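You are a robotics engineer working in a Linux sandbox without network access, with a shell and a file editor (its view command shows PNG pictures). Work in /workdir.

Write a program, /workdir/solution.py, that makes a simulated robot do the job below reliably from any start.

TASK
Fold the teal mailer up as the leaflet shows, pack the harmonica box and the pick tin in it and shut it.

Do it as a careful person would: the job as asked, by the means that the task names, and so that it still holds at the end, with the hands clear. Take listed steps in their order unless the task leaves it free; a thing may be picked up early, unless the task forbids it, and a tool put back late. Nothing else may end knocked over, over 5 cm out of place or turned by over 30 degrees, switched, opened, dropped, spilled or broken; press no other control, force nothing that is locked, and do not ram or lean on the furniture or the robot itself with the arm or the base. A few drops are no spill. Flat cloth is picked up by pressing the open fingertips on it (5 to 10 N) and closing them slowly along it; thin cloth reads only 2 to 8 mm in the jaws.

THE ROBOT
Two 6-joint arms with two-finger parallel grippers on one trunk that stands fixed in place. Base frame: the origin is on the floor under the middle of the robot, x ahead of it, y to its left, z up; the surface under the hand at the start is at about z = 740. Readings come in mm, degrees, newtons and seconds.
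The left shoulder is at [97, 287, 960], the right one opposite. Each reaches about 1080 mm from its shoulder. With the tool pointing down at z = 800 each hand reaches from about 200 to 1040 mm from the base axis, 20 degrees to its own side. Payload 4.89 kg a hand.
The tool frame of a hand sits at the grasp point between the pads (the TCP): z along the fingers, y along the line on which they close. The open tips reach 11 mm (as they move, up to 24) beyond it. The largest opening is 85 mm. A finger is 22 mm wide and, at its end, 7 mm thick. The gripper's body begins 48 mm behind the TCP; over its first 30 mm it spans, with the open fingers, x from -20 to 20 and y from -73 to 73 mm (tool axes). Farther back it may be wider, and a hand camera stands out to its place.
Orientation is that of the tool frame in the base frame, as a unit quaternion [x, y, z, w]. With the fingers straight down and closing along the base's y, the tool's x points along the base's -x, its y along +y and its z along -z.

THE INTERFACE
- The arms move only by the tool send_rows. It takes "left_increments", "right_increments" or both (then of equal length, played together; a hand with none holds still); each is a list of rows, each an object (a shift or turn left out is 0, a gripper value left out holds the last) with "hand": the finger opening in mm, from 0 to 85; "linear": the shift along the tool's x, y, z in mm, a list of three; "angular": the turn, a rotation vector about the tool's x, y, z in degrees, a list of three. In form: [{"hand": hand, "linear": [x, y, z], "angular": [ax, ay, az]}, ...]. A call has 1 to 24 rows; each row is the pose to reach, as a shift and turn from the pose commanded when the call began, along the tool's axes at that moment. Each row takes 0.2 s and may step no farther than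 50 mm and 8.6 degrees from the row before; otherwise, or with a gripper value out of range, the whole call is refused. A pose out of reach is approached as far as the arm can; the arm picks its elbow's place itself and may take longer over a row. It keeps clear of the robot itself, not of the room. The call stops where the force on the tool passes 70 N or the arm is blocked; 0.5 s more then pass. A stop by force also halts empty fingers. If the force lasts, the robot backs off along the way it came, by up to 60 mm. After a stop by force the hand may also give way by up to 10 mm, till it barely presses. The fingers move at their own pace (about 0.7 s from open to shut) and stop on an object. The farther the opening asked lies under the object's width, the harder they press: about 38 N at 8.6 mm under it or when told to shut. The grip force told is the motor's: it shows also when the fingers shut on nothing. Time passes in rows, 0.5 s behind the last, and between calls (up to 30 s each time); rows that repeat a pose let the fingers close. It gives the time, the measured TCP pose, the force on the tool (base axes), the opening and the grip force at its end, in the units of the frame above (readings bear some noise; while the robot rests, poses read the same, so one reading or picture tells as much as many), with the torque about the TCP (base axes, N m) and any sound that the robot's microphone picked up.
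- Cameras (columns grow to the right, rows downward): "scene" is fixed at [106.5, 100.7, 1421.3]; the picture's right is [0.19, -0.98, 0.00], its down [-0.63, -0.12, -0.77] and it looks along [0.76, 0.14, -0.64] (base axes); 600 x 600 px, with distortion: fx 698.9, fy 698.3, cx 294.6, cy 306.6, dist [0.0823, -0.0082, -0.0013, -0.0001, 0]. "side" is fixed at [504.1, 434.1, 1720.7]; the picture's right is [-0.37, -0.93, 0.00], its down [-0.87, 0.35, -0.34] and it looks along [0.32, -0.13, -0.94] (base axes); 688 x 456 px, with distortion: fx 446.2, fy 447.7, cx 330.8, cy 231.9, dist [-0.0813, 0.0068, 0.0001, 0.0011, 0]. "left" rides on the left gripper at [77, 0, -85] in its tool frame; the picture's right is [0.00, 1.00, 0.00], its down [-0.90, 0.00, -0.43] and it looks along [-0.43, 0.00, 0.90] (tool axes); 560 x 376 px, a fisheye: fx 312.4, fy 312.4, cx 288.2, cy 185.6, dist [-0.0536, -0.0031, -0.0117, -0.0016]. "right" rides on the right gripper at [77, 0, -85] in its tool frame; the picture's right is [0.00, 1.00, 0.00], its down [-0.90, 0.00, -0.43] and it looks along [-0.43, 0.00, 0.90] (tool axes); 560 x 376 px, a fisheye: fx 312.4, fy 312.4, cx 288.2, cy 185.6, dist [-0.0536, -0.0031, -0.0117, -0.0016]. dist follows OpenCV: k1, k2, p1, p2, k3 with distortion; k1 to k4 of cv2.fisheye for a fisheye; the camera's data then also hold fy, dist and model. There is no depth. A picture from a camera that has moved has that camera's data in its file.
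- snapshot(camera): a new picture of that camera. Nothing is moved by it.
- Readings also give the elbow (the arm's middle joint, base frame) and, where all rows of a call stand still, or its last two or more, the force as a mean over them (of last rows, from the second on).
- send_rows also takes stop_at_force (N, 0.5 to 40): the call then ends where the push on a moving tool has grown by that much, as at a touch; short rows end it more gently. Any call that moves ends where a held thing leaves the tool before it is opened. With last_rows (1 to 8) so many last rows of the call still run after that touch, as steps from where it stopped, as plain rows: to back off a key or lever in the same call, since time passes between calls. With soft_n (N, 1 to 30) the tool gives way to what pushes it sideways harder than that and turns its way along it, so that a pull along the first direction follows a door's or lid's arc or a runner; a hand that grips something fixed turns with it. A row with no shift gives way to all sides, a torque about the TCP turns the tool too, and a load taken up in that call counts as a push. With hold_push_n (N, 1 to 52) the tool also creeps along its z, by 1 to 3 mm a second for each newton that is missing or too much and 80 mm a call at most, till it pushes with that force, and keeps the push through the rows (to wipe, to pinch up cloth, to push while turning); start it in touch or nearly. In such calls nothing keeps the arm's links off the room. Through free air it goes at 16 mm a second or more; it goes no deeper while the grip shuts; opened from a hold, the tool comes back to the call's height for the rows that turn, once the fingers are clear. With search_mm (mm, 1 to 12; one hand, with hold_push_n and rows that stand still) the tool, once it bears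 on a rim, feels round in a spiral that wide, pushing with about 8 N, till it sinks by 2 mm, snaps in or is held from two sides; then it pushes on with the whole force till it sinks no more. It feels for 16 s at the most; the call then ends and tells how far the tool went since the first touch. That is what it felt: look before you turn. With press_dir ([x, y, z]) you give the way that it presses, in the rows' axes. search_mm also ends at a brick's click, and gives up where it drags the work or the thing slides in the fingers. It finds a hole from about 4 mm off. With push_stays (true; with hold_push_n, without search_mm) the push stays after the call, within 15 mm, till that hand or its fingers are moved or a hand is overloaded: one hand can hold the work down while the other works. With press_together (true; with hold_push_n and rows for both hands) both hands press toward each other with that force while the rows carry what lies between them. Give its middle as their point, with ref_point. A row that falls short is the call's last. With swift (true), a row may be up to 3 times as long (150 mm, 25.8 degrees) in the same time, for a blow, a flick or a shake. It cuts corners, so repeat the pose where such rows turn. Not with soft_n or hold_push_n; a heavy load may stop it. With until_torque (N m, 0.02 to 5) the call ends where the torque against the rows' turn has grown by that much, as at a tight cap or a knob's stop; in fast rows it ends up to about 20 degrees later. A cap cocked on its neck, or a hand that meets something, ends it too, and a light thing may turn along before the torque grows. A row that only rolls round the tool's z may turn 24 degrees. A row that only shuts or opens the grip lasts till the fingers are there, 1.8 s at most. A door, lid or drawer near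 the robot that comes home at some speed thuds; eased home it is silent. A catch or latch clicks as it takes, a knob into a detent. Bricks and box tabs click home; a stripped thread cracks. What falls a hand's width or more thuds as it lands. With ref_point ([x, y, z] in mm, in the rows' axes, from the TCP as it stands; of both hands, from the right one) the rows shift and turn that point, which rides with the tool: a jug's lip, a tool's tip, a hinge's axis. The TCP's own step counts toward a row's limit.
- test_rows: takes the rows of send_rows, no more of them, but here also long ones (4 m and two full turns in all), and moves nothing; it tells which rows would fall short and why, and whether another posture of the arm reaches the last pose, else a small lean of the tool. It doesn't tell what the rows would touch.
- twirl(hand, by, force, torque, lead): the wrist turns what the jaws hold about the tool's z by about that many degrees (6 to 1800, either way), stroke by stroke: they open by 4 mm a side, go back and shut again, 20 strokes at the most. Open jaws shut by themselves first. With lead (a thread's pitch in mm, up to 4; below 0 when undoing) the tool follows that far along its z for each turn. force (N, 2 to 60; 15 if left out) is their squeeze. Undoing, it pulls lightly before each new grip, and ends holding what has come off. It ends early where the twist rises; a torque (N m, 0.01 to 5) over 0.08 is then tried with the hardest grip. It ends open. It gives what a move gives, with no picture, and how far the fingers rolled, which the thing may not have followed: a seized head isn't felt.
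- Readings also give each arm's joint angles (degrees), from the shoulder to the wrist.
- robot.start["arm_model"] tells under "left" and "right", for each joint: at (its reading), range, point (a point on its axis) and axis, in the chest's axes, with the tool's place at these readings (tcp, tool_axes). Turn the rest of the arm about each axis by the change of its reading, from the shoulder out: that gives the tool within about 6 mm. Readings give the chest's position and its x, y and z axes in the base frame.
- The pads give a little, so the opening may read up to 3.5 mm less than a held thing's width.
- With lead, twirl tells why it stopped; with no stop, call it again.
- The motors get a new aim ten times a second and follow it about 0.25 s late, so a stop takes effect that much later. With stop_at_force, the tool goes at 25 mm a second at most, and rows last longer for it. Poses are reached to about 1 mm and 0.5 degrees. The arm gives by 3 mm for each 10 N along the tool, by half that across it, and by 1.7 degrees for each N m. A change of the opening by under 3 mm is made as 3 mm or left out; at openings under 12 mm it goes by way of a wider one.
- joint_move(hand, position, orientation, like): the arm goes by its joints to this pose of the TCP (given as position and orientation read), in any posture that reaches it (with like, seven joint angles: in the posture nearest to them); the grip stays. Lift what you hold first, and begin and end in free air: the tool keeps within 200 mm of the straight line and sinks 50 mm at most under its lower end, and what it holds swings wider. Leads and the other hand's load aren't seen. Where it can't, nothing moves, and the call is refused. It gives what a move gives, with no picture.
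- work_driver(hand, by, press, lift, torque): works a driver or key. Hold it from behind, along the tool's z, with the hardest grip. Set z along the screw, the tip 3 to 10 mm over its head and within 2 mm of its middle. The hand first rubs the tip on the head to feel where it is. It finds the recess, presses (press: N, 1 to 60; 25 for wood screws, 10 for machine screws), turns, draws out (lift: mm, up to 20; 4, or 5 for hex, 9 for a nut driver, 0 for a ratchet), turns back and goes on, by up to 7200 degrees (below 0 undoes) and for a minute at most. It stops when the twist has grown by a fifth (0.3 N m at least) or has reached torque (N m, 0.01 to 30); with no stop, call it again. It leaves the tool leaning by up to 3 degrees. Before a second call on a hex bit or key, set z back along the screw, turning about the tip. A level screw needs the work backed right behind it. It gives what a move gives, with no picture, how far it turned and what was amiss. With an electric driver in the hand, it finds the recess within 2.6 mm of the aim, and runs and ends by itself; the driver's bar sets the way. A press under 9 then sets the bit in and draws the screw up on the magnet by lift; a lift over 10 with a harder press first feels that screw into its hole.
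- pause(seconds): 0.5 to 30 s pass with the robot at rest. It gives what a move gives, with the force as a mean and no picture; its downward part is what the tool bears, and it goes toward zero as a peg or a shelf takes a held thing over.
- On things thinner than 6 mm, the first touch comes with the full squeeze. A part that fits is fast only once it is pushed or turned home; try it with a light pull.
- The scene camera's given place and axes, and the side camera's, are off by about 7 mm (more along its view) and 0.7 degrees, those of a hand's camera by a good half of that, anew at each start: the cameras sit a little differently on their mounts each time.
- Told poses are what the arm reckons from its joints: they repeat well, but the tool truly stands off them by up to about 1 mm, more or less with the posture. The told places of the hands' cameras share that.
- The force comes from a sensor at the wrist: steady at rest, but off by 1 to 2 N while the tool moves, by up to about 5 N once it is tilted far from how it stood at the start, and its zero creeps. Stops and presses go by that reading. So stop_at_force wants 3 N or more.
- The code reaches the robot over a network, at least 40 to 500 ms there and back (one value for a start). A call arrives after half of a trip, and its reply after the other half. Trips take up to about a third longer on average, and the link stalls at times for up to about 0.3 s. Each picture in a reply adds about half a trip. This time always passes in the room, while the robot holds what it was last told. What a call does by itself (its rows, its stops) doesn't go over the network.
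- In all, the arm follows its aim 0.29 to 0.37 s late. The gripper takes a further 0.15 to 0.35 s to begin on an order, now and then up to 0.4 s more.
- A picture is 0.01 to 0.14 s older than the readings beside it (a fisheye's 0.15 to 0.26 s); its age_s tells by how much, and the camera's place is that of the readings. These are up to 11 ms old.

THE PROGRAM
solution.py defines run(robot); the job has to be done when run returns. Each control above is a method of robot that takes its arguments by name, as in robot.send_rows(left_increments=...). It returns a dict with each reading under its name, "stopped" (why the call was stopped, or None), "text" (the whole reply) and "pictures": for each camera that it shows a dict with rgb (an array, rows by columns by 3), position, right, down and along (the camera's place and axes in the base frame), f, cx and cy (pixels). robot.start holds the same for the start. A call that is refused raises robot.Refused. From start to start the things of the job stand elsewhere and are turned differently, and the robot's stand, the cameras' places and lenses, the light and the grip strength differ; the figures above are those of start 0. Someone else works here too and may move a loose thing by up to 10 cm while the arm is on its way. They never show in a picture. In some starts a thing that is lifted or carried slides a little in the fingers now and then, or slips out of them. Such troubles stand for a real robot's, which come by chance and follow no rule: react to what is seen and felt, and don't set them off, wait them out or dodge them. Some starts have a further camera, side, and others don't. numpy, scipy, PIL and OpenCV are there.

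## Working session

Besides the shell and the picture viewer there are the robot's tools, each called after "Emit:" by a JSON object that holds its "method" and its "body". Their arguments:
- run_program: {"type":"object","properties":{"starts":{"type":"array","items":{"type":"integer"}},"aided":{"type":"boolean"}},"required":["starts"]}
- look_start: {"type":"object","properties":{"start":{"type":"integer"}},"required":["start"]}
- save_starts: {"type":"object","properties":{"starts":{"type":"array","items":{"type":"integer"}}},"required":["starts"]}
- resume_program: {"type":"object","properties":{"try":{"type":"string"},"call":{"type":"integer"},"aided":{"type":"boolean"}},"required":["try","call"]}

Start 0 reads:
clock: 0.0
left_position: [573.9, 422.6, 977.4]
left_orientation: [0.001, 1.0, 0.0, 0.0]
left_force: [0.2, -0.1, -0.5]
left_moment: [0.01, 0.03, 0.0]
left_opening: 85.1
left_finger_force: 0.0
left_joint angles: [-15.4, 5.4, 0.0, 109.2, 114.6, 90.0, -15.5]
left_elbow: [101.0, 423.8, 1382.9]
right_position: [560.4, -16.3, 1006.7]
right_orientation: [0.0, 1.0, 0.0, 0.0]
right_force: [0.0, 0.0, -0.2]
right_moment: [-0.01, 0.0, 0.0]
right_opening: 85.1
right_finger_force: 0.0
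right_joint angles: [26.9, 20.9, 0.0, 85.1, 106.1, 90.0, 26.8]
right_elbow: [191.9, -345.0, 1356.9]
chest position: [-0.1, 0.1, 960.1]
chest axes: [[1.0, 0.0, 0.0], [0.0, 1.0, 0.0], [0.0, 0.0, 1.0]]
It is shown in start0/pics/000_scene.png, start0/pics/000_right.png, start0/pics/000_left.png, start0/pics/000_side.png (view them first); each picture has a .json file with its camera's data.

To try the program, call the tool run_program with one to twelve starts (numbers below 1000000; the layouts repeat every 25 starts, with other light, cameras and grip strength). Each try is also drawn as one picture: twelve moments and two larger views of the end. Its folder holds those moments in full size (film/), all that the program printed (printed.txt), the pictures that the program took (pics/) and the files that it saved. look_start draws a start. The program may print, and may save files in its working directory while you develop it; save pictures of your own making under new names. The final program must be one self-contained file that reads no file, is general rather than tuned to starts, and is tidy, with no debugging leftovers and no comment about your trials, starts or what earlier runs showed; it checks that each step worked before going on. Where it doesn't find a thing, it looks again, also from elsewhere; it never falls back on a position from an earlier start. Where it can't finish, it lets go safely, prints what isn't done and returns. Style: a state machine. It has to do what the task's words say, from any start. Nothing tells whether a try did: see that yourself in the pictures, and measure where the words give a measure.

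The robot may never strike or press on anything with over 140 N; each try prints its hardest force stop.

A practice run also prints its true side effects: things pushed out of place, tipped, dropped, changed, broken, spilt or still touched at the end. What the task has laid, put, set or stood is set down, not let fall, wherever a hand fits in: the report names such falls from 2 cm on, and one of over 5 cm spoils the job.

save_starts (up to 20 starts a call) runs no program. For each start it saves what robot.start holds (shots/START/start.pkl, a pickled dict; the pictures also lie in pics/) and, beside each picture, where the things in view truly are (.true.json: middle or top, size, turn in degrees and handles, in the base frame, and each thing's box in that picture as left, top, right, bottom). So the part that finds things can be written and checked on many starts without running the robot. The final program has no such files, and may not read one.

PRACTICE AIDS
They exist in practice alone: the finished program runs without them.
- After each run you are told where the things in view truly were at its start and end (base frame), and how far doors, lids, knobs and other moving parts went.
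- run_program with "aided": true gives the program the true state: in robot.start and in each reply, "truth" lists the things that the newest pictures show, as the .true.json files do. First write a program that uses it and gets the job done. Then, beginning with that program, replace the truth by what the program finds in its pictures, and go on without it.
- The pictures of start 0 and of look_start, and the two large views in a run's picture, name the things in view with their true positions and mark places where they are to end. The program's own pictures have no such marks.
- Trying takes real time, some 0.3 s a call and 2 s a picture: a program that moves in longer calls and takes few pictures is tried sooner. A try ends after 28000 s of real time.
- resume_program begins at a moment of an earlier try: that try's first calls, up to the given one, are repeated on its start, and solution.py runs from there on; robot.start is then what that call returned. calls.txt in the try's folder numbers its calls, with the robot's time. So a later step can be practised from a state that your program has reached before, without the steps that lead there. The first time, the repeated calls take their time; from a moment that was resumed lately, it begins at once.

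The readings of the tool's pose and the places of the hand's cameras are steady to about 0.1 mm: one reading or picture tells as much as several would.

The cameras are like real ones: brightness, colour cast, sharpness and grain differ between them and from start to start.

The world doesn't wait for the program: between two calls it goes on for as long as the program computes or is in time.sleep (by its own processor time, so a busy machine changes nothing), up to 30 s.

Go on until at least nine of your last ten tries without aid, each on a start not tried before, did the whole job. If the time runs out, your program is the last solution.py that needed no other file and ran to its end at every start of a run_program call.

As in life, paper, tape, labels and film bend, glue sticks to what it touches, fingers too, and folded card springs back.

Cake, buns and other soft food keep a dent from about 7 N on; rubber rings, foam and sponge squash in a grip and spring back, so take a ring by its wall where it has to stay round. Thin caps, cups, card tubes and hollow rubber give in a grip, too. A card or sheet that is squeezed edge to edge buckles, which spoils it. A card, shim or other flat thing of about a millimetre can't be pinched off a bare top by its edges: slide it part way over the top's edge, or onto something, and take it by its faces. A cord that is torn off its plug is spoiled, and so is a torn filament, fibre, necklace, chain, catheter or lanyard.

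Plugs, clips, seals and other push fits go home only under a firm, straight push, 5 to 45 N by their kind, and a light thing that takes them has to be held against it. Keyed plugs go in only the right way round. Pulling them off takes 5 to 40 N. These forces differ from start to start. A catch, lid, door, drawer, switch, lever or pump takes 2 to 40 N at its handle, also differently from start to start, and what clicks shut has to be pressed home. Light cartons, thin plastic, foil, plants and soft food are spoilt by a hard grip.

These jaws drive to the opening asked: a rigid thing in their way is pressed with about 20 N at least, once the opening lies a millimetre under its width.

```bash
cd /workdir; ls -laR . | head -50; cat start0/pics/*.json; nproc; free -g; python3 -c "import cv2,scipy,numpy;print(cv2.__version__,scipy.__version__,numpy.__version__)"
```

```text
.:
total 16
drwxr-xr-x  4 agent agent 4096 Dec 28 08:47 .
drwxr-xr-x 22 root  root  4096 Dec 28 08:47 ..
drwxr-xr-x  2 agent agent 4096 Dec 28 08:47 pics
drwxr-xr-x  3 agent agent 4096 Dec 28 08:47 start0

./pics:
total 8
drwxr-xr-x 2 agent agent 4096 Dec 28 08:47 .
drwxr-xr-x 4 agent agent 4096 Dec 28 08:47 ..

./start0:
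total 12
drwxr-xr-x 3 agent agent 4096 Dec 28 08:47 .
drwxr-xr-x 4 agent agent 4096 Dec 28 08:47 ..
drwxr-xr-x 2 agent agent 4096 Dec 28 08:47 pics

./start0/pics:
total 1684
drwxr-xr-x 2 agent agent   4096 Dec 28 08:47 .
drwxr-xr-x 3 agent agent   4096 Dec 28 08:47 ..
-rw-r--r-- 1 agent agent    272 Jan  1  1970 000_left.json
-rw-r--r-- 1 agent agent 322781 Jan  1  1970 000_left.png
-rw-r--r-- 1 agent agent    272 Jan  1  1970 000_right.json
-rw-r--r-- 1 agent agent 300123 Jan  1  1970 000_right.png
-rw-r--r-- 1 agent agent    276 Jan  1  1970 000_scene.json
-rw-r--r-- 1 agent agent 610347 Jan  1  1970 000_scene.png
-rw-r--r-- 1 agent agent    273 Jan  1  1970 000_side.json
-rw-r--r-- 1 agent agent 457184 Jan  1  1970 000_side.png
{"position": [496.2, 423.7, 1061.5], "right": [0.0011, 1.0, -0.0007], "down": [0.903, -0.0008, 0.4296], "along": [0.4296, -0.0011, -0.903], "f": 312.4, "cx": 288.2, "cy": 185.6, "fy": 312.4, "dist": [-0.0536, -0.0031, -0.0117, -0.0016], "model": "fisheye", "age_s": 0.206}{"position": [483.5, -16.1, 1092.0], "right": [-0.0007, 1.0, 0.0002], "down": [0.9026, 0.0005, 0.4306], "along": [0.4306, 0.0005, -0.9026], "f": 312.4, "cx": 288.2, "cy": 185.6, "fy": 312.4, "dist": [-0.0536, -0.0031, -0.0117, -0.0016], "model": "fisheye", "age_s": 0.181}{"position": [106.5, 100.7, 1421.3], "right": [0.1858, -0.9826, 0.0], "down": [-0.6262, -0.1184, -0.7706], "along": [0.7572, 0.1432, -0.6373], "f": 698.9, "cx": 294.6, "cy": 306.6, "fy": 698.3, "dist": [0.0823, -0.0082, -0.0013, -0.0001, 0], "model": "radial", "age_s": 0.128}{"position": [504.1, 434.1, 1720.7], "right": [-0.3715, -0.9284, 0.0], "down": [-0.872, 0.349, -0.3433], "along": [0.3188, -0.1276, -0.9392], "f": 446.2, "cx": 330.8, "cy": 231.9, "fy": 447.7, "dist": [-0.0813, 0.0068, 0.0001, 0.0011, 0],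 "model": "radial", "age_s": 0.133}2
               total        used        free      shared  buff/cache   available
Mem:               3           0           3           0           0           3
Swap:              0           0           0
4.12.0 1.16.1 2.3.5
```

View /workdir/start0/pics/000_scene.png

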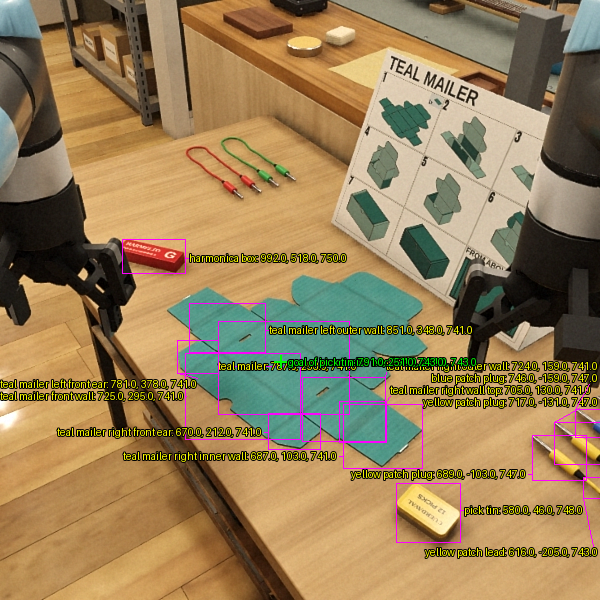

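View /workdir/start0/pics/000_right.png

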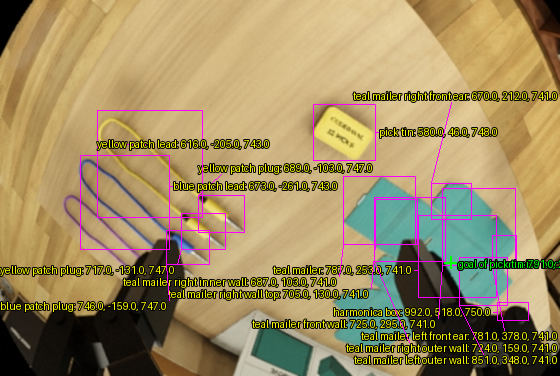

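View /workdir/start0/pics/000_left.png

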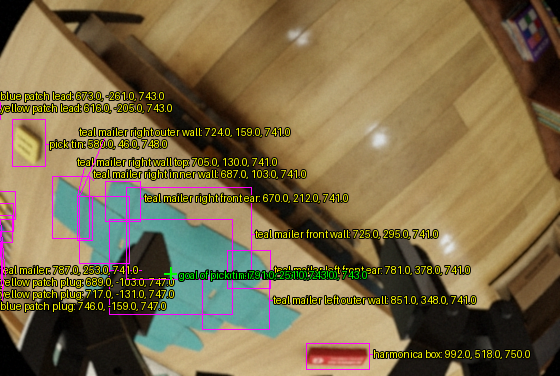

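View /workdir/start0/pics/000_side.png

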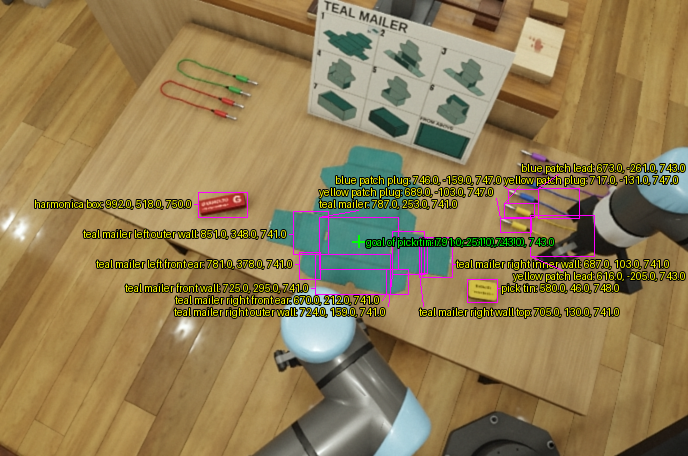

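Emit:
{"method": "save_starts", "body": {"starts": [0,1,2,3,4,5,6,7,8,9,10,11,12,13,14,15,16,17,18,19]}}

```text
shots/0: start.pkl, pics/000_scene.true.json, pics/000_right.true.json, pics/000_left.true.json, pics/000_side.true.json
shots/1: start.pkl, pics/000_scene.true.json, pics/000_right.true.json, pics/000_left.true.json, pics/000_side.true.json
shots/2: start.pkl, pics/000_scene.true.json, pics/000_right.true.json, pics/000_left.true.json, pics/000_side.true.json
shots/3: start.pkl, pics/000_scene.true.json, pics/000_right.true.json, pics/000_left.true.json, pics/000_side.true.json
shots/4: start.pkl, pics/000_scene.true.json, pics/000_right.true.json, pics/000_left.true.json, pics/000_side.true.json
shots/5: start.pkl, pics/000_scene.true.json, pics/000_right.true.json, pics/000_left.true.json, pics/000_side.true.json
shots/6: start.pkl, pics/000_scene.true.json, pics/000_right.true.json, pics/000_left.true.json, pics/000_side.true.json
shots/7: start.pkl, pics/000_scene.true.json, pics/000_right.true.json, pics/000_left.true.json, pics/000_side.true.json
shots/8: start.pkl, pics/000_scene.true.json, pics/000_right.true.json, pics/000_left.true.json, pics/000_side.true.json
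shots/9: start.pkl, pics/000_scene.true.json, pics/000_right.true.json, pics/000_left.true.json, pics/000_side.true.json
shots/10: start.pkl, pics/000_scene.true.json, pics/000_right.true.json, pics/000_left.true.json, pics/000_side.true.json
shots/11: start.pkl, pics/000_scene.true.json, pics/000_right.true.json, pics/000_left.true.json, pics/000_side.true.json
shots/12: start.pkl, pics/000_scene.true.json, pics/000_right.true.json, pics/000_left.true.json, pics/000_side.true.json
shots/13: start.pkl, pics/000_scene.true.json, pics/000_right.true.json, pics/000_left.true.json, pics/000_side.true.json
shots/14: start.pkl, pics/000_scene.true.json, pics/000_right.true.json, pics/000_left.true.json, pics/000_side.true.json
shots/15: start.pkl, pics/000_scene.true.json, pics/000_right.true.json, pics/000_left.true.json, pics/000_side.true.json
shots/16: start.pkl, pics/000_scene.true.json, pics/000_right.true.json, pics/000_left.true.json, pics/000_side.true.json
shots/17: start.pkl, pics/000_scene.true.json, pics/000_right.true.json, pics/000_left.true.json, pics/000_side.true.json
shots/18: start.pkl, pics/000_scene.true.json, pics/000_right.true.json, pics/000_left.true.json, pics/000_side.true.json
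shots/19: start.pkl, pics/000_scene.true.json, pics/000_right.true.json, pics/000_left.true.json, pics/000_side.true.json
```

Emit:
{"method": "save_starts", "body": {"starts": [20,21,22,23,24,25,26,27,28,29,30,31,32,33,34,35,36,37,38,39]}}

```text
shots/20: start.pkl, pics/000_scene.true.json, pics/000_right.true.json, pics/000_left.true.json, pics/000_side.true.json
shots/21: start.pkl, pics/000_scene.true.json, pics/000_right.true.json, pics/000_left.true.json, pics/000_side.true.json
shots/22: start.pkl, pics/000_scene.true.json, pics/000_right.true.json, pics/000_left.true.json, pics/000_side.true.json
shots/23: start.pkl, pics/000_scene.true.json, pics/000_right.true.json, pics/000_left.true.json, pics/000_side.true.json
shots/24: start.pkl, pics/000_scene.true.json, pics/000_right.true.json, pics/000_left.true.json, pics/000_side.true.json
shots/25: start.pkl, pics/000_scene.true.json, pics/000_right.true.json, pics/000_left.true.json, pics/000_side.true.json
shots/26: start.pkl, pics/000_scene.true.json, pics/000_right.true.json, pics/000_left.true.json, pics/000_side.true.json
shots/27: start.pkl, pics/000_scene.true.json, pics/000_right.true.json, pics/000_left.true.json, pics/000_side.true.json
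shots/28: start.pkl, pics/000_scene.true.json, pics/000_right.true.json, pics/000_left.true.json, pics/000_side.true.json
shots/29: start.pkl, pics/000_scene.true.json, pics/000_right.true.json, pics/000_left.true.json, pics/000_side.true.json
shots/30: start.pkl, pics/000_scene.true.json, pics/000_right.true.json, pics/000_left.true.json, pics/000_side.true.json
shots/31: start.pkl, pics/000_scene.true.json, pics/000_right.true.json, pics/000_left.true.json, pics/000_side.true.json
shots/32: start.pkl, pics/000_scene.true.json, pics/000_right.true.json, pics/000_left.true.json, pics/000_side.true.json
shots/33: start.pkl, pics/000_scene.true.json, pics/000_right.true.json, pics/000_left.true.json, pics/000_side.true.json
shots/34: start.pkl, pics/000_scene.true.json, pics/000_right.true.json, pics/000_left.true.json, pics/000_side.true.json
shots/35: start.pkl, pics/000_scene.true.json, pics/000_right.true.json, pics/000_left.true.json, pics/000_side.true.json
shots/36: start.pkl, pics/000_scene.true.json, pics/000_right.true.json, pics/000_left.true.json, pics/000_side.true.json
shots/37: start.pkl, pics/000_scene.true.json, pics/000_right.true.json, pics/000_left.true.json, pics/000_side.true.json
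shots/38: start.pkl, pics/000_scene.true.json, pics/000_right.true.json, pics/000_left.true.json, pics/000_side.true.json
shots/39: start.pkl, pics/000_scene.true.json, pics/000_right.true.json, pics/000_left.true.json, pics/000_side.true.json
```

```bash
cd /workdir; ls -la shots/0 shots/0/pics; cat shots/0/pics/000_scene.true.json; echo; python3 -c "
import pickle,numpy as np
s=pickle.load(open('shots/0/start.pkl','rb'))
for k,v in s.items():
    if k=='pictures':
        for c,p in v.items(): print(c,{a:(b if a!='rgb' else b.shape) for a,b in p.items()})
    else: print(k,':',v)
"
```

```text
shots/0:
total 3228
drwxr-xr-x  3 agent agent    4096 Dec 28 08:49 .
drwxr-xr-x 42 agent agent    4096 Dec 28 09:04 ..
drwxr-xr-x  2 agent agent    4096 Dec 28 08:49 pics
-rw-r--r--  1 agent agent 3289980 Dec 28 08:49 start.pkl

shots/0/pics:
total 1660
drwxr-xr-x 2 agent agent   4096 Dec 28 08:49 .
drwxr-xr-x 3 agent agent   4096 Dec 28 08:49 ..
-rw-r--r-- 1 agent agent    272 Jan  1  1970 000_left.json
-rw-r--r-- 1 agent agent 311089 Jan  1  1970 000_left.png
-rw-r--r-- 1 agent agent   3230 Jan  1  1970 000_left.true.json
-rw-r--r-- 1 agent agent    272 Jan  1  1970 000_right.json
-rw-r--r-- 1 agent agent 284305 Jan  1  1970 000_right.png
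-rw-r--r-- 1 agent agent   3243 Jan  1  1970 000_right.true.json
-rw-r--r-- 1 agent agent    276 Jan  1  1970 000_scene.json
-rw-r--r-- 1 agent agent 612031 Jan  1  1970 000_scene.png
-rw-r--r-- 1 agent agent   3216 Jan  1  1970 000_scene.true.json
-rw-r--r-- 1 agent agent    273 Jan  1  1970 000_side.json
-rw-r--r-- 1 agent agent 444730 Jan  1  1970 000_side.png
-rw-r--r-- 1 agent agent   3245 Jan  1  1970 000_side.true.json
{"time_s": 0.0, "things": [{"name": "teal mailer", "centre": [787.0, 253.0, 741.0], "size": [166.0, 91.0, 3.0], "yaw": -124.0, "tilt": 0, "foot_top_z": [740.0, 743.0], "box": [218, 321, 349, 414]}, {"name": "harmonica box", "centre": [992.0, 518.0, 750.0], "size": [108.0, 33.0, 21.0], "yaw": -100.0, "tilt": 0, "foot_top_z": [740.0, 761.0], "box": [122, 239, 185, 273]}, {"name": "teal mailer inside", "top": [791.0, 251.0, 743.0], "size": [122.0, 64.0], "yaw": -124.0}, {"name": "pick tin", "centre": [580.0, 46.0, 748.0], "size": [61.0, 39.0, 17.0], "yaw": 59.0, "tilt": 0, "foot_top_z": [740.0, 757.0], "box": [396, 483, 460, 542]}, {"name": "yellow patch plug", "centre": [689.0, -103.0, 747.0], "size": [14.0, 14.0, 75.0], "yaw": -43.0, "tilt": 90, "foot_top_z": [740.0, 754.0], "box": [532, 435, 586, 480]}, {"name": "teal mailer front wall", "centre": [725.0, 295.0, 741.0], "moves": "turns", "axis": [0.56, 0.83, 0.0], "pivot": [750.0, 279.0, 741.0], "now": 0.0, "shut_open": [90.0, 0.0], "box": [185, 353, 300, 439]}, {"name": "teal mailer right inner wall", "centre": [687.0, 103.0, 741.0], "handles": [[675.0, 84.0, 741.0]], "moves": "turns", "axis": [-0.83, 0.56, 0.0], "pivot": [704.0, 128.0, 741.0], "now": -0.0, "shut_open": [90.0, 0.0], "box": [343, 404, 422, 468]}, {"name": "teal mailer left front ear", "centre": [781.0, 378.0, 741.0], "handles": [[792.0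, 387.0, 741.0]], "moves": "turns", "axis": [0.83, -0.56, 0.0], "pivot": [768.0, 362.0, 741.0], "now": -0.0, "shut_open": [90.0, 0.0], "box": [177, 340, 218, 373]}, {"name": "yellow patch plug", "centre": [717.0, -131.0, 747.0], "size": [14.0, 14.0, 75.0], "yaw": -43.0, "tilt": 90, "foot_top_z": [740.0, 754.0], "box": [554, 422, 604, 464]}, {"name": "yellow patch lead", "centre": [616.0, -205.0, 743.0], "corners": [[556.0, -242.0, 742.0], [579.0, -268.0, 742.0], [692.0, -156.0, 747.0], [664.0, -128.0, 747.0]], "top_z": 747.0, "box": [583, 477, 604, 498]}, {"name": "teal mailer right front ear", "centre": [670.0, 212.0, 741.0], "handles": [[666.0, 198.0, 741.0]], "moves": "turns", "axis": [-0.83, 0.56, 0.0], "pivot": [679.0, 230.0, 741.0], "now": -0.0, "shut_open": [90.0, 0.0], "box": [268, 413, 320, 449]}, {"name": "teal mailer right wall top", "centre": [705.0, 130.0, 741.0], "moves": "turns", "axis": [-0.83, 0.56, 0.0], "pivot": [707.0, 133.0, 741.0], "now": -0.0, "shut_open": [90.0, 0.0], "box": [339, 401, 386, 442]}, {"name": "blue patch plug", "centre": [746.0, -159.0, 747.0], "size": [14.0, 14.0, 75.0], "yaw": -43.0, "tilt": 90, "foot_top_z": [740.0, 754.0], "box": [575, 409, 603, 437]}, {"name": "teal mailer right outer wall", "centre": [724.0, 159.0, 741.0], "moves": "turns", "axis": [-0.83, 0.56, 0.0], "pivot": [741.0, 184.0, 741.0], "now": -0.0, "shut_open": [90.0, 0.0], "box": [302, 377, 385, 441]}, {"name": "teal mailer left outer wall", "centre": [851.0, 348.0, 741.0], "moves": "turns", "axis": [0.83, -0.56, 0.0], "pivot": [834.0, 323.0, 741.0], "now": -0.0, "shut_open": [90.0, 0.0], "box": [189, 303, 265, 352]}, {"name": "blue patch lead", "centre": [673.0, -261.0, 743.0], "corners": [[611.0, -303.0, 742.0], [635.0, -320.0, 742.0], [749.0, -213.0, 747.0], [721.0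, -185.0, 747.0]], "top_z": 747.0}]}
stopped : None
text : clock: 0.0
left_position: [573.9, 422.6, 977.4]
left_orientation: [0.001, 1.0, 0.0, 0.0]
left_force: [0.2, -0.1, -0.5]
left_moment: [0.01, 0.03, 0.0]
left_opening: 85.1
left_finger_force: 0.0
left_joint angles: [-15.4, 5.4, 0.0, 109.2, 114.6, 90.0, -15.5]
left_elbow: [101.0, 423.8, 1382.9]
right_position: [560.4, -16.3, 1006.7]
right_orientation: [0.0, 1.0, 0.0, 0.0]
right_force: [0.0, 0.0, -0.2]
right_moment: [-0.01, 0.0, 0.0]
right_opening: 85.1
right_finger_force: 0.0
right_joint angles: [26.9, 20.9, 0.0, 85.1, 106.1, 90.0, 26.8]
right_elbow: [191.9, -345.0, 1356.9]
chest position: [-0.1, 0.1, 960.1]
chest axes: [[1.0, 0.0, 0.0], [0.0, 1.0, 0.0], [0.0, 0.0, 1.0]]
clock : 0.0
left_position : [573.9, 422.6, 977.4]
left_orientation : [0.001, 1.0, 0.0, 0.0]
left_force : [0.2, -0.1, -0.5]
left_moment : [0.01, 0.03, 0.0]
left_opening : 85.1
left_finger_force : 0.0
left_joint angles : [-15.4, 5.4, 0.0, 109.2, 114.6, 90.0, -15.5]
left_elbow : [101.0, 423.8, 1382.9]
right_position : [560.4, -16.3, 1006.7]
right_orientation : [0.0, 1.0, 0.0, 0.0]
right_force : [0.0, 0.0, -0.2]
right_moment : [-0.01, 0.0, 0.0]
right_opening : 85.1
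right_finger_force : 0.0
right_joint angles : [26.9, 20.9, 0.0, 85.1, 106.1, 90.0, 26.8]
right_elbow : [191.9, -345.0, 1356.9]
chest position : [-0.1, 0.1, 960.1]
chest axes : [[1.0, 0.0, 0.0], [0.0, 1.0, 0.0], [0.0, 0.0, 1.0]]
scene {'position': array([ 106.5,  100.7, 1421.3]), 'right': array([ 0.1858, -0.9826,  0.    ]), 'down': array([-0.6262, -0.1184, -0.7706]), 'along': array([ 0.7572,  0.1432, -0.6373]), 'f': 698.9, 'cx': 294.6, 'cy': 306.6, 'fy': 698.3, 'dist': array([ 0.0823, -0.0082, -0.0013, -0.0001,  0.    ]), 'model': 'radial', 'age_s': 0.128, 'rgb': (600, 600, 3)}
right {'position': array([ 483.5,  -16.1, 1092. ]), 'right': array([-7.e-04,  1.e+00,  2.e-04]), 'down': array([9.026e-01, 5.000e-04, 4.306e-01]), 'along': array([ 4.306e-01,  5.000e-04, -9.026e-01]), 'f': 312.4, 'cx': 288.2, 'cy': 185.6, 'fy': 312.4, 'dist': array([-0.0536, -0.0031, -0.0117, -0.0016]), 'model': 'fisheye', 'age_s': 0.181, 'rgb': (376, 560, 3)}
left {'position': array([ 496.2,  423.7, 1061.5]), 'right': array([ 1.1e-03,  1.0e+00, -7.0e-04]), 'down': array([ 9.030e-01, -8.000e-04,  4.296e-01]), 'along': array([ 0.4296, -0.0011, -0.903 ]), 'f': 312.4, 'cx': 288.2, 'cy': 185.6, 'fy': 312.4, 'dist': array([-0.0536, -0.0031, -0.0117, -0.0016]), 'model': 'fisheye', 'age_s': 0.206, 'rgb': (376, 560, 3)}
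side {'position': array([ 504.1,  434.1, 1720.7]), 'right': array([-0.3715, -0.9284,  0.    ]), 'down': array([-0.872 ,  0.349 , -0.3433]), 'along': array([ 0.3188, -0.1276, -0.9392]), 'f': 446.2, 'cx': 330.8, 'cy': 231.9, 'fy': 447.7, 'dist': array([-0.0813,  0.0068,  0.0001,  0.0011,  0.    ]), 'model': 'radial', 'age_s': 0.133, 'rgb': (456, 688, 3)}
arm_model : {'left': {'at': [-15.41, 5.41, 0.01, 109.23, 114.61, 89.98, -15.51], 'range': [[-170.0, 170.0], [-95.0, 112.0], [0.0, 0.0], [2.0, 164.0], [-66.0, 273.0], [-170.0, 170.0], [-175.0, 175.0]], 'point': [[60.0, 420.0, 0.0], [96.7, 287.0, 0.0], [96.7, 287.0, 0.0], [100.5, 423.9, 423.1], [444.0, 518.6, 259.6], [477.7, 396.1, 259.6], [574.1, 422.6, 159.6]], 'axis': [[0.0, 0.0, -1.0], [-0.2657, 0.9641, 0.0], [0.0, 0.0, 0.0], [-0.2657, 0.9641, 0.0], [0.2657, -0.9641, 0.0], [0.9641, 0.2657, -0.0006], [0.0005, 0.0005, 1.0]], 'slides': [False, False, False, False, False, False, False], 'tcp': [574.0, 422.6, 17.5], 'tool_axes': [[-1.0, 0.0017, 0.0005], [0.0017, 1.0, -0.0005], [-0.0005, -0.0005, -1.0]]}, 'right': {'at': [26.85, 20.95, 0.0, 85.09, 106.05, 90.0, 26.85], 'range': [[-170.0, 170.0], [-95.0, 112.0], [0.0, 0.0], [2.0, 164.0], [-66.0, 273.0], [-170.0, 170.0], [-175.0, 175.0]], 'point': [[60.0, -420.0, 0.0], [-2.3, -296.9, 0.0], [-2.3, -296.9, 0.0], [192.4, -345.1, 396.9], [528.5, -174.9, 288.6], [471.1, -61.6, 288.6], [560.4, -16.4, 188.7]], 'axis': [[0.0, 0.0, 1.0], [-0.4517, 0.8922, 0.0], [0.0, 0.0, 0.0], [-0.4517, 0.8922, 0.0], [0.4517, -0.8922, 0.0], [-0.8922, -0.4517, -0.0003], [0.0003, 0.0001, -1.0]], 'slides': [False, False, False, False, False, False, False], 'tcp': [560.4, -16.4, 46.6], 'tool_axes': [[-1.0, -0.0001, -0.0003], [-0.0001, 1.0, 0.0001], [0.0003, 0.0001, -1.0]]}}
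```

```bash
cd /workdir; mkdir -p tmp; cat > tmp/summ.py <<'E'
import json,glob,pickle,numpy as np
for s in range(40):
    th={}
    for f in glob.glob(f'shots/{s}/pics/*.true.json'):
        for t in json.load(open(f))['things']: th[t['name']]=t
    st=pickle.load(open(f'shots/{s}/start.pkl','rb'))
    m=[t for n,t in th.items() if n.endswith('mailer')]
    print(s,list(st['pictures']),st['left_position'],st['right_position'],st['chest position'])
    for n,t in th.items():
        if 'moves' in t or 'patch' in n: continue
        print('    ',n,t.get('centre',t.get('top')),t.get('size'),t.get('yaw'),t.get('foot_top_z'))
E
python3 tmp/summ.py
```

```text
0 ['scene', 'right', 'left', 'side'] [573.9, 422.6, 977.4] [560.4, -16.3, 1006.7] [-0.1, 0.1, 960.1]
     teal mailer [787.0, 253.0, 741.0] [166.0, 91.0, 3.0] -124.0 [740.0, 743.0]
     harmonica box [992.0, 518.0, 750.0] [108.0, 33.0, 21.0] -100.0 [740.0, 761.0]
     teal mailer inside [791.0, 251.0, 743.0] [122.0, 64.0] -124.0 None
     pick tin [580.0, 46.0, 748.0] [61.0, 39.0, 17.0] 59.0 [740.0, 757.0]
1 ['scene', 'right', 'left', 'side'] [545.3, 464.1, 1028.4] [560.2, 12.9, 1082.0] [0.0, 0.0, 960.1]
     teal mailer [834.0, 340.0, 741.0] [166.0, 91.0, 3.0] -141.0 [740.0, 743.0]
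     harmonica box [1071.0, 558.0, 750.0] [108.0, 33.0, 21.0] -66.0 [740.0, 761.0]
     teal mailer inside [836.0, 337.0, 743.0] [122.0, 64.0] -141.0 None
     pick tin [634.0, 65.0, 748.0] [61.0, 39.0, 17.0] -22.0 [740.0, 757.0]
2 ['scene', 'right', 'left', 'side'] [429.0, 484.6, 1033.9] [560.2, 4.4, 1042.8] [-0.0, -0.1, 959.9]
     teal mailer [767.0, 331.0, 741.0] [166.0, 91.0, 3.0] -128.0 [740.0, 743.0]
     harmonica box [1040.0, 521.0, 750.0] [108.0, 33.0, 21.0] 9.0 [740.0, 761.0]
     teal mailer inside [770.0, 329.0, 743.0] [122.0, 64.0] -128.0 None
     pick tin [592.0, 90.0, 748.0] [61.0, 39.0, 17.0] 23.0 [740.0, 757.0]
3 ['scene', 'right', 'left', 'side'] [386.0, 524.4, 1009.3] [559.6, 30.7, 1018.0] [0.1, 0.1, 960.0]
     teal mailer [731.0, 369.0, 741.0] [166.0, 91.0, 3.0] -128.0 [740.0, 743.0]
     harmonica box [1038.0, 623.0, 750.0] [108.0, 33.0, 21.0] -126.0 [740.0, 761.0]
     teal mailer inside [734.0, 367.0, 743.0] [122.0, 64.0] -128.0 None
     pick tin [530.0, 107.0, 748.0] [61.0, 39.0, 17.0] -102.0 [740.0, 757.0]
4 ['scene', 'right', 'left', 'side'] [434.7, 479.1, 1024.3] [560.1, -17.9, 1021.7] [0.0, 0.2, 959.8]
     teal mailer [802.0, 337.0, 741.0] [166.0, 91.0, 3.0] -105.0 [740.0, 743.0]
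     harmonica box [1057.0, 553.0, 750.0] [108.0, 33.0, 21.0] -125.0 [740.0, 761.0]
     teal mailer inside [806.0, 336.0, 743.0] [122.0, 64.0] -105.0 None
     pick tin [590.0, 62.0, 748.0] [61.0, 39.0, 17.0] -159.0 [740.0, 757.0]
5 ['scene', 'right', 'left', 'side'] [414.3, 497.2, 1045.2] [631.3, -32.5, 987.5] [-0.1, 0.0, 960.0]
     teal mailer [765.0, 341.0, 741.0] [166.0, 91.0, 3.0] -155.0 [740.0, 743.0]
     harmonica box [1045.0, 556.0, 750.0] [108.0, 33.0, 21.0] 164.0 [740.0, 761.0]
     teal mailer inside [766.0, 337.0, 743.0] [122.0, 64.0] -155.0 None
     pick tin [574.0, 65.0, 748.0] [61.0, 39.0, 17.0] 31.0 [740.0, 757.0]
6 ['scene', 'right', 'left', 'side'] [578.7, 494.7, 1031.0] [560.8, -0.2, 991.9] [-0.1, 0.2, 960.0]
     teal mailer [853.0, 307.0, 741.0] [166.0, 91.0, 3.0] 150.0 [740.0, 743.0]
     harmonica box [1078.0, 499.0, 750.0] [108.0, 33.0, 21.0] 176.0 [740.0, 761.0]
     teal mailer inside [851.0, 304.0, 743.0] [122.0, 64.0] 150.0 None
     pick tin [625.0, 84.0, 748.0] [61.0, 39.0, 17.0] -4.0 [740.0, 757.0]
7 ['scene', 'right', 'left', 'side'] [568.1, 403.0, 1040.5] [560.2, 2.7, 1009.6] [0.1, -0.1, 960.2]
     teal mailer [792.0, 269.0, 741.0] [166.0, 91.0, 3.0] 176.0 [740.0, 743.0]
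     harmonica box [1024.0, 490.0, 750.0] [108.0, 33.0, 21.0] 144.0 [740.0, 761.0]
     teal mailer inside [792.0, 265.0, 743.0] [122.0, 64.0] 176.0 None
     pick tin [624.0, 24.0, 748.0] [61.0, 39.0, 17.0] 55.0 [740.0, 757.0]
8 ['scene', 'right', 'left', 'side'] [525.7, 535.7, 997.1] [559.9, -25.4, 981.5] [-0.1, -0.1, 960.2]
     teal mailer [799.0, 234.0, 741.0] [166.0, 91.0, 3.0] -69.0 [740.0, 743.0]
     harmonica box [1016.0, 604.0, 750.0] [108.0, 33.0, 21.0] 104.0 [740.0, 761.0]
     teal mailer inside [803.0, 236.0, 743.0] [122.0, 64.0] -69.0 None
     pick tin [568.0, 87.0, 748.0] [61.0, 39.0, 17.0] 83.0 [740.0, 757.0]
9 ['scene', 'right', 'left', 'side'] [507.5, 486.9, 1057.2] [560.0, 22.6, 1052.2] [-0.1, 0.1, 960.0]
     teal mailer [801.0, 291.0, 741.0] [166.0, 91.0, 3.0] -85.0 [740.0, 743.0]
     harmonica box [1051.0, 517.0, 750.0] [108.0, 33.0, 21.0] 70.0 [740.0, 761.0]
     teal mailer inside [805.0, 291.0, 743.0] [122.0, 64.0] -85.0 None
     pick tin [576.0, 96.0, 748.0] [61.0, 39.0, 17.0] -5.0 [740.0, 757.0]
10 ['scene', 'right', 'left', 'side'] [456.4, 547.7, 1064.6] [558.6, 45.4, 1059.2] [-0.1, 0.2, 960.0]
     teal mailer [779.0, 332.0, 741.0] [166.0, 91.0, 3.0] -115.0 [740.0, 743.0]
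     harmonica box [1060.0, 562.0, 750.0] [108.0, 33.0, 21.0] 164.0 [740.0, 761.0]
     teal mailer inside [783.0, 330.0, 743.0] [122.0, 64.0] -115.0 None
     pick tin [517.0, 105.0, 748.0] [61.0, 39.0, 17.0] -8.0 [740.0, 757.0]
11 ['scene', 'right', 'left', 'side'] [515.7, 530.7, 980.3] [561.0, -5.1, 978.6] [0.0, 0.1, 959.9]
     teal mailer [748.0, 294.0, 741.0] [166.0, 91.0, 3.0] -141.0 [740.0, 743.0]
     harmonica box [1043.0, 561.0, 750.0] [108.0, 33.0, 21.0] -22.0 [740.0, 761.0]
     teal mailer inside [751.0, 291.0, 743.0] [122.0, 64.0] -141.0 None
     pick tin [600.0, 32.0, 748.0] [61.0, 39.0, 17.0] -162.0 [740.0, 757.0]
12 ['scene', 'right', 'left', 'side'] [478.3, 500.5, 999.9] [471.8, 48.8, 975.0] [-0.0, -0.1, 960.0]
     teal mailer [762.0, 335.0, 741.0] [166.0, 91.0, 3.0] -176.0 [740.0, 743.0]
     harmonica box [1044.0, 557.0, 750.0] [108.0, 33.0, 21.0] -70.0 [740.0, 761.0]
     teal mailer inside [762.0, 331.0, 743.0] [122.0, 64.0] -176.0 None
     pick tin [575.0, 135.0, 748.0] [61.0, 39.0, 17.0] 68.0 [740.0, 757.0]
13 ['scene', 'right', 'left', 'side'] [496.6, 418.6, 1006.0] [592.2, -57.6, 986.0] [-0.1, -0.0, 960.0]
     teal mailer [740.0, 275.0, 741.0] [166.0, 91.0, 3.0] 97.0 [740.0, 743.0]
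     harmonica box [997.0, 579.0, 750.0] [108.0, 33.0, 21.0] 18.0 [740.0, 761.0]
     teal mailer inside [736.0, 275.0, 743.0] [122.0, 64.0] 97.0 None
     pick tin [571.0, 52.0, 748.0] [61.0, 39.0, 17.0] -13.0 [740.0, 757.0]
14 ['scene', 'right', 'left', 'side'] [537.0, 573.2, 1067.0] [559.3, 37.0, 982.9] [0.1, 0.0, 960.0]
     teal mailer [785.0, 345.0, 741.0] [166.0, 91.0, 3.0] -142.0 [740.0, 743.0]
     harmonica box [1030.0, 528.0, 750.0] [108.0, 33.0, 21.0] -84.0 [740.0, 761.0]
     teal mailer inside [788.0, 342.0, 743.0] [122.0, 64.0] -142.0 None
     pick tin [564.0, 127.0, 748.0] [61.0, 39.0, 17.0] -85.0 [740.0, 757.0]
15 ['scene', 'right', 'left', 'side'] [495.7, 433.4, 1037.8] [612.6, -54.8, 978.4] [0.1, -0.2, 960.0]
     teal mailer [789.0, 300.0, 741.0] [166.0, 91.0, 3.0] -149.0 [740.0, 743.0]
     harmonica box [1094.0, 499.0, 750.0] [108.0, 33.0, 21.0] -3.0 [740.0, 761.0]
     teal mailer inside [791.0, 297.0, 743.0] [122.0, 64.0] -149.0 None
     pick tin [630.0, 80.0, 748.0] [61.0, 39.0, 17.0] 100.0 [740.0, 757.0]
16 ['scene', 'right', 'left', 'side'] [553.6, 449.3, 1043.4] [558.5, -47.8, 996.8] [0.1, -0.1, 960.0]
     teal mailer [725.0, 263.0, 741.0] [166.0, 91.0, 3.0] 165.0 [740.0, 743.0]
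     harmonica box [994.0, 565.0, 750.0] [108.0, 33.0, 21.0] 115.0 [740.0, 761.0]
     teal mailer inside [724.0, 259.0, 743.0] [122.0, 64.0] 165.0 None
     pick tin [544.0, 81.0, 748.0] [61.0, 39.0, 17.0] 148.0 [740.0, 757.0]
17 ['scene', 'right', 'left', 'side'] [428.1, 502.1, 993.2] [559.9, -15.9, 1064.3] [0.0, 0.1, 960.0]
     teal mailer [777.0, 398.0, 741.0] [166.0, 91.0, 3.0] -167.0 [740.0, 743.0]
     harmonica box [1035.0, 610.0, 750.0] [108.0, 33.0, 21.0] 70.0 [740.0, 761.0]
     teal mailer inside [778.0, 394.0, 743.0] [122.0, 64.0] -167.0 None
     pick tin [552.0, 113.0, 748.0] [61.0, 39.0, 17.0] -86.0 [740.0, 757.0]
18 ['scene', 'right', 'left', 'side'] [456.4, 457.8, 982.9] [558.7, -42.9, 1047.1] [0.1, 0.0, 959.8]
     teal mailer [749.0, 309.0, 741.0] [166.0, 91.0, 3.0] -150.0 [740.0, 743.0]
     harmonica box [1027.0, 500.0, 750.0] [108.0, 33.0, 21.0] -8.0 [740.0, 761.0]
     teal mailer inside [751.0, 306.0, 743.0] [122.0, 64.0] -150.0 None
     pick tin [641.0, 118.0, 748.0] [61.0, 39.0, 17.0] 5.0 [740.0, 757.0]
19 ['scene', 'right', 'left', 'side'] [430.3, 482.1, 1071.3] [560.5, 10.5, 1064.6] [-0.0, -0.0, 959.9]
     teal mailer [804.0, 291.0, 741.0] [166.0, 91.0, 3.0] 176.0 [740.0, 743.0]
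     harmonica box [990.0, 546.0, 750.0] [108.0, 33.0, 21.0] -160.0 [740.0, 761.0]
     teal mailer inside [803.0, 287.0, 743.0] [122.0, 64.0] 176.0 None
     pick tin [551.0, 68.0, 748.0] [61.0, 39.0, 17.0] -90.0 [740.0, 757.0]
20 ['scene', 'right', 'left', 'side'] [552.4, 544.1, 1011.8] [560.1, 20.8, 978.2] [0.1, 0.0, 960.0]
     teal mailer [768.0, 379.0, 741.0] [166.0, 91.0, 3.0] -136.0 [740.0, 743.0]
     harmonica box [1035.0, 511.0, 750.0] [108.0, 33.0, 21.0] 167.0 [740.0, 761.0]
     teal mailer inside [771.0, 376.0, 743.0] [122.0, 64.0] -136.0 None
     pick tin [597.0, 65.0, 748.0] [61.0, 39.0, 17.0] -120.0 [740.0, 757.0]
21 ['scene', 'right', 'left', 'side'] [519.9, 583.7, 1070.2] [560.2, -9.8, 1067.8] [0.1, -0.1, 960.0]
     teal mailer [784.0, 333.0, 741.0] [166.0, 91.0, 3.0] -107.0 [740.0, 743.0]
     harmonica box [1096.0, 529.0, 750.0] [108.0, 33.0, 21.0] -146.0 [740.0, 761.0]
     teal mailer inside [788.0, 332.0, 743.0] [122.0, 64.0] -107.0 None
     pick tin [592.0, 83.0, 748.0] [61.0, 39.0, 17.0] -152.0 [740.0, 757.0]
22 ['scene', 'right', 'left', 'side'] [612.8, 525.0, 1056.6] [558.6, -48.2, 1056.1] [0.1, -0.1, 960.0]
     teal mailer [807.0, 317.0, 741.0] [166.0, 91.0, 3.0] -165.0 [740.0, 743.0]
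     harmonica box [1017.0, 583.0, 750.0] [108.0, 33.0, 21.0] 88.0 [740.0, 761.0]
     teal mailer inside [808.0, 313.0, 743.0] [122.0, 64.0] -165.0 None
     pick tin [577.0, 103.0, 748.0] [61.0, 39.0, 17.0] 108.0 [740.0, 757.0]
23 ['scene', 'right', 'left', 'side'] [447.0, 502.5, 1033.4] [560.3, 26.7, 987.1] [0.0, 0.1, 960.3]
     teal mailer [804.0, 329.0, 741.0] [166.0, 91.0, 3.0] 164.0 [740.0, 743.0]
     harmonica box [1060.0, 539.0, 750.0] [108.0, 33.0, 21.0] -79.0 [740.0, 761.0]
     teal mailer inside [802.0, 325.0, 743.0] [122.0, 64.0] 164.0 None
     pick tin [599.0, 133.0, 748.0] [61.0, 39.0, 17.0] -115.0 [740.0, 757.0]
24 ['scene', 'right', 'left', 'side'] [466.6, 422.0, 1073.3] [473.2, 27.1, 1081.7] [0.1, 0.1, 960.1]
     teal mailer [735.0, 338.0, 741.0] [166.0, 91.0, 3.0] -159.0 [740.0, 743.0]
     harmonica box [1032.0, 505.0, 750.0] [108.0, 33.0, 21.0] -180.0 [740.0, 761.0]
     teal mailer inside [737.0, 335.0, 743.0] [122.0, 64.0] -159.0 None
     pick tin [630.0, 103.0, 748.0] [61.0, 39.0, 17.0] -26.0 [740.0, 757.0]
25 ['scene', 'right', 'left', 'side'] [528.0, 421.7, 1080.0] [640.2, -88.7, 991.8] [0.1, 0.0, 960.0]
     teal mailer [787.0, 253.0, 741.0] [166.0, 91.0, 3.0] -124.0 [740.0, 743.0]
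     harmonica box [992.0, 518.0, 750.0] [108.0, 33.0, 21.0] -100.0 [740.0, 761.0]
     teal mailer inside [791.0, 251.0, 743.0] [122.0, 64.0] -124.0 None
     pick tin [580.0, 46.0, 748.0] [61.0, 39.0, 17.0] 59.0 [740.0, 757.0]
26 ['scene', 'right', 'left', 'side'] [484.2, 535.1, 1026.7] [558.2, -41.1, 1002.6] [-0.0, 0.1, 959.9]
     teal mailer [834.0, 340.0, 741.0] [166.0, 91.0, 3.0] -141.0 [740.0, 743.0]
     harmonica box [1071.0, 558.0, 750.0] [108.0, 33.0, 21.0] -66.0 [740.0, 761.0]
     teal mailer inside [836.0, 337.0, 743.0] [122.0, 64.0] -141.0 None
     pick tin [634.0, 65.0, 748.0] [61.0, 39.0, 17.0] -22.0 [740.0, 757.0]
27 ['scene', 'right', 'left', 'side'] [454.6, 490.3, 1031.0] [473.0, 37.4, 1000.6] [-0.0, -0.0, 960.1]
     teal mailer [767.0, 331.0, 741.0] [166.0, 91.0, 3.0] -128.0 [740.0, 743.0]
     harmonica box [1040.0, 521.0, 750.0] [108.0, 33.0, 21.0] 9.0 [740.0, 761.0]
     teal mailer inside [770.0, 329.0, 743.0] [122.0, 64.0] -128.0 None
     pick tin [592.0, 90.0, 748.0] [61.0, 39.0, 17.0] 23.0 [740.0, 757.0]
28 ['scene', 'right', 'left', 'side'] [412.1, 489.3, 1080.6] [558.8, 41.7, 1041.4] [-0.2, 0.0, 959.8]
     teal mailer [731.0, 369.0, 741.0] [166.0, 91.0, 3.0] -128.0 [740.0, 743.0]
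     harmonica box [1038.0, 623.0, 750.0] [108.0, 33.0, 21.0] -126.0 [740.0, 761.0]
     teal mailer inside [734.0, 367.0, 743.0] [122.0, 64.0] -128.0 None
     pick tin [530.0, 107.0, 748.0] [61.0, 39.0, 17.0] -102.0 [740.0, 757.0]
29 ['scene', 'right', 'left', 'side'] [527.5, 566.8, 1006.0] [560.2, 14.7, 1039.2] [-0.1, -0.1, 959.9]
     teal mailer [802.0, 337.0, 741.0] [166.0, 91.0, 3.0] -105.0 [740.0, 743.0]
     harmonica box [1057.0, 553.0, 750.0] [108.0, 33.0, 21.0] -125.0 [740.0, 761.0]
     teal mailer inside [806.0, 336.0, 743.0] [122.0, 64.0] -105.0 None
     pick tin [590.0, 62.0, 748.0] [61.0, 39.0, 17.0] -159.0 [740.0, 757.0]
30 ['scene', 'right', 'left', 'side'] [481.9, 479.1, 1002.9] [560.4, 0.3, 1072.4] [0.0, -0.1, 959.9]
     teal mailer [765.0, 341.0, 741.0] [166.0, 91.0, 3.0] -155.0 [740.0, 743.0]
     harmonica box [1045.0, 556.0, 750.0] [108.0, 33.0, 21.0] 164.0 [740.0, 761.0]
     teal mailer inside [766.0, 337.0, 743.0] [122.0, 64.0] -155.0 None
     pick tin [574.0, 65.0, 748.0] [61.0, 39.0, 17.0] 31.0 [740.0, 757.0]
31 ['scene', 'right', 'left', 'side'] [583.6, 506.9, 1003.6] [559.9, -23.3, 1068.7] [0.0, 0.1, 960.0]
     teal mailer [853.0, 307.0, 741.0] [166.0, 91.0, 3.0] 150.0 [740.0, 743.0]
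     harmonica box [1078.0, 499.0, 750.0] [108.0, 33.0, 21.0] 176.0 [740.0, 761.0]
     teal mailer inside [851.0, 304.0, 743.0] [122.0, 64.0] 150.0 None
     pick tin [625.0, 84.0, 748.0] [61.0, 39.0, 17.0] -4.0 [740.0, 757.0]
32 ['scene', 'right', 'left', 'side'] [609.7, 476.6, 1066.2] [557.4, -59.2, 1022.3] [0.0, 0.0, 960.1]
     teal mailer [792.0, 269.0, 741.0] [166.0, 91.0, 3.0] 176.0 [740.0, 743.0]
     harmonica box [1024.0, 490.0, 750.0] [108.0, 33.0, 21.0] 144.0 [740.0, 761.0]
     teal mailer inside [792.0, 265.0, 743.0] [122.0, 64.0] 176.0 None
     pick tin [624.0, 24.0, 748.0] [61.0, 39.0, 17.0] 55.0 [740.0, 757.0]
33 ['scene', 'right', 'left', 'side'] [539.9, 524.7, 1062.9] [557.2, -65.8, 1021.8] [-0.1, 0.1, 960.0]
     teal mailer [799.0, 234.0, 741.0] [166.0, 91.0, 3.0] -69.0 [740.0, 743.0]
     harmonica box [1016.0, 604.0, 750.0] [108.0, 33.0, 21.0] 104.0 [740.0, 761.0]
     teal mailer inside [803.0, 236.0, 743.0] [122.0, 64.0] -69.0 None
     pick tin [568.0, 87.0, 748.0] [61.0, 39.0, 17.0] 83.0 [740.0, 757.0]
34 ['scene', 'right', 'left', 'side'] [630.6, 489.8, 1064.7] [559.6, -32.1, 987.0] [0.0, -0.0, 959.9]
     teal mailer [801.0, 291.0, 741.0] [166.0, 91.0, 3.0] -85.0 [740.0, 743.0]
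     harmonica box [1051.0, 517.0, 750.0] [108.0, 33.0, 21.0] 70.0 [740.0, 761.0]
     teal mailer inside [805.0, 291.0, 743.0] [122.0, 64.0] -85.0 None
     pick tin [576.0, 96.0, 748.0] [61.0, 39.0, 17.0] -5.0 [740.0, 757.0]
35 ['scene', 'right', 'left', 'side'] [429.5, 435.2, 1042.7] [559.4, -41.8, 1021.3] [0.0, 0.2, 959.9]
     teal mailer [779.0, 332.0, 741.0] [166.0, 91.0, 3.0] -115.0 [740.0, 743.0]
     harmonica box [1060.0, 562.0, 750.0] [108.0, 33.0, 21.0] 164.0 [740.0, 761.0]
     teal mailer inside [783.0, 330.0, 743.0] [122.0, 64.0] -115.0 None
     pick tin [517.0, 105.0, 748.0] [61.0, 39.0, 17.0] -8.0 [740.0, 757.0]
36 ['scene', 'right', 'left', 'side'] [426.9, 485.6, 1020.7] [560.3, 18.6, 981.3] [0.1, 0.0, 960.2]
     teal mailer [748.0, 294.0, 741.0] [166.0, 91.0, 3.0] -141.0 [740.0, 743.0]
     harmonica box [1044.0, 561.0, 750.0] [108.0, 33.0, 21.0] -22.0 [740.0, 761.0]
     teal mailer inside [751.0, 291.0, 743.0] [122.0, 64.0] -141.0 None
     pick tin [600.0, 32.0, 748.0] [61.0, 39.0, 17.0] -162.0 [740.0, 757.0]
37 ['scene', 'right', 'left', 'side'] [454.9, 544.9, 1064.9] [560.1, 5.6, 978.6] [0.2, -0.0, 960.0]
     teal mailer [762.0, 335.0, 741.0] [166.0, 91.0, 3.0] -176.0 [740.0, 743.0]
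     harmonica box [1044.0, 557.0, 750.0] [108.0, 33.0, 21.0] -70.0 [740.0, 761.0]
     teal mailer inside [762.0, 331.0, 743.0] [122.0, 64.0] -176.0 None
     pick tin [575.0, 135.0, 748.0] [61.0, 39.0, 17.0] 68.0 [740.0, 757.0]
38 ['scene', 'right', 'left', 'side'] [531.1, 554.8, 1074.7] [559.2, -38.0, 1032.3] [-0.1, -0.1, 960.1]
     teal mailer [740.0, 275.0, 741.0] [166.0, 91.0, 3.0] 97.0 [740.0, 743.0]
     harmonica box [997.0, 579.0, 750.0] [108.0, 33.0, 21.0] 18.0 [740.0, 761.0]
     teal mailer inside [736.0, 275.0, 743.0] [122.0, 64.0] 97.0 None
     pick tin [571.0, 52.0, 748.0] [61.0, 39.0, 17.0] -13.0 [740.0, 757.0]
39 ['scene', 'right', 'left', 'side'] [501.5, 598.1, 991.6] [559.1, 36.2, 1038.3] [0.0, 0.1, 960.1]
     teal mailer [785.0, 345.0, 741.0] [166.0, 91.0, 3.0] -142.0 [740.0, 743.0]
     harmonica box [1030.0, 528.0, 750.0] [108.0, 33.0, 21.0] -84.0 [740.0, 761.0]
     teal mailer inside [788.0, 342.0, 743.0] [122.0, 64.0] -142.0 None
     pick tin [564.0, 127.0, 748.0] [61.0, 39.0, 17.0] -85.0 [740.0, 757.0]
```

```bash
cd /workdir; python3 -c "
from PIL import Image
for k in range(3):
  W=Image.new('RGB',(1800,1800))
  for i in range(9):
    s=k*9+i
    W.paste(Image.open(f'shots/{s}/pics/000_scene.png').resize((600,600)),(i%3*600,i//3*600))
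  W.save(f'tmp/m{k}.png')
"
```

```text
(no output)
```

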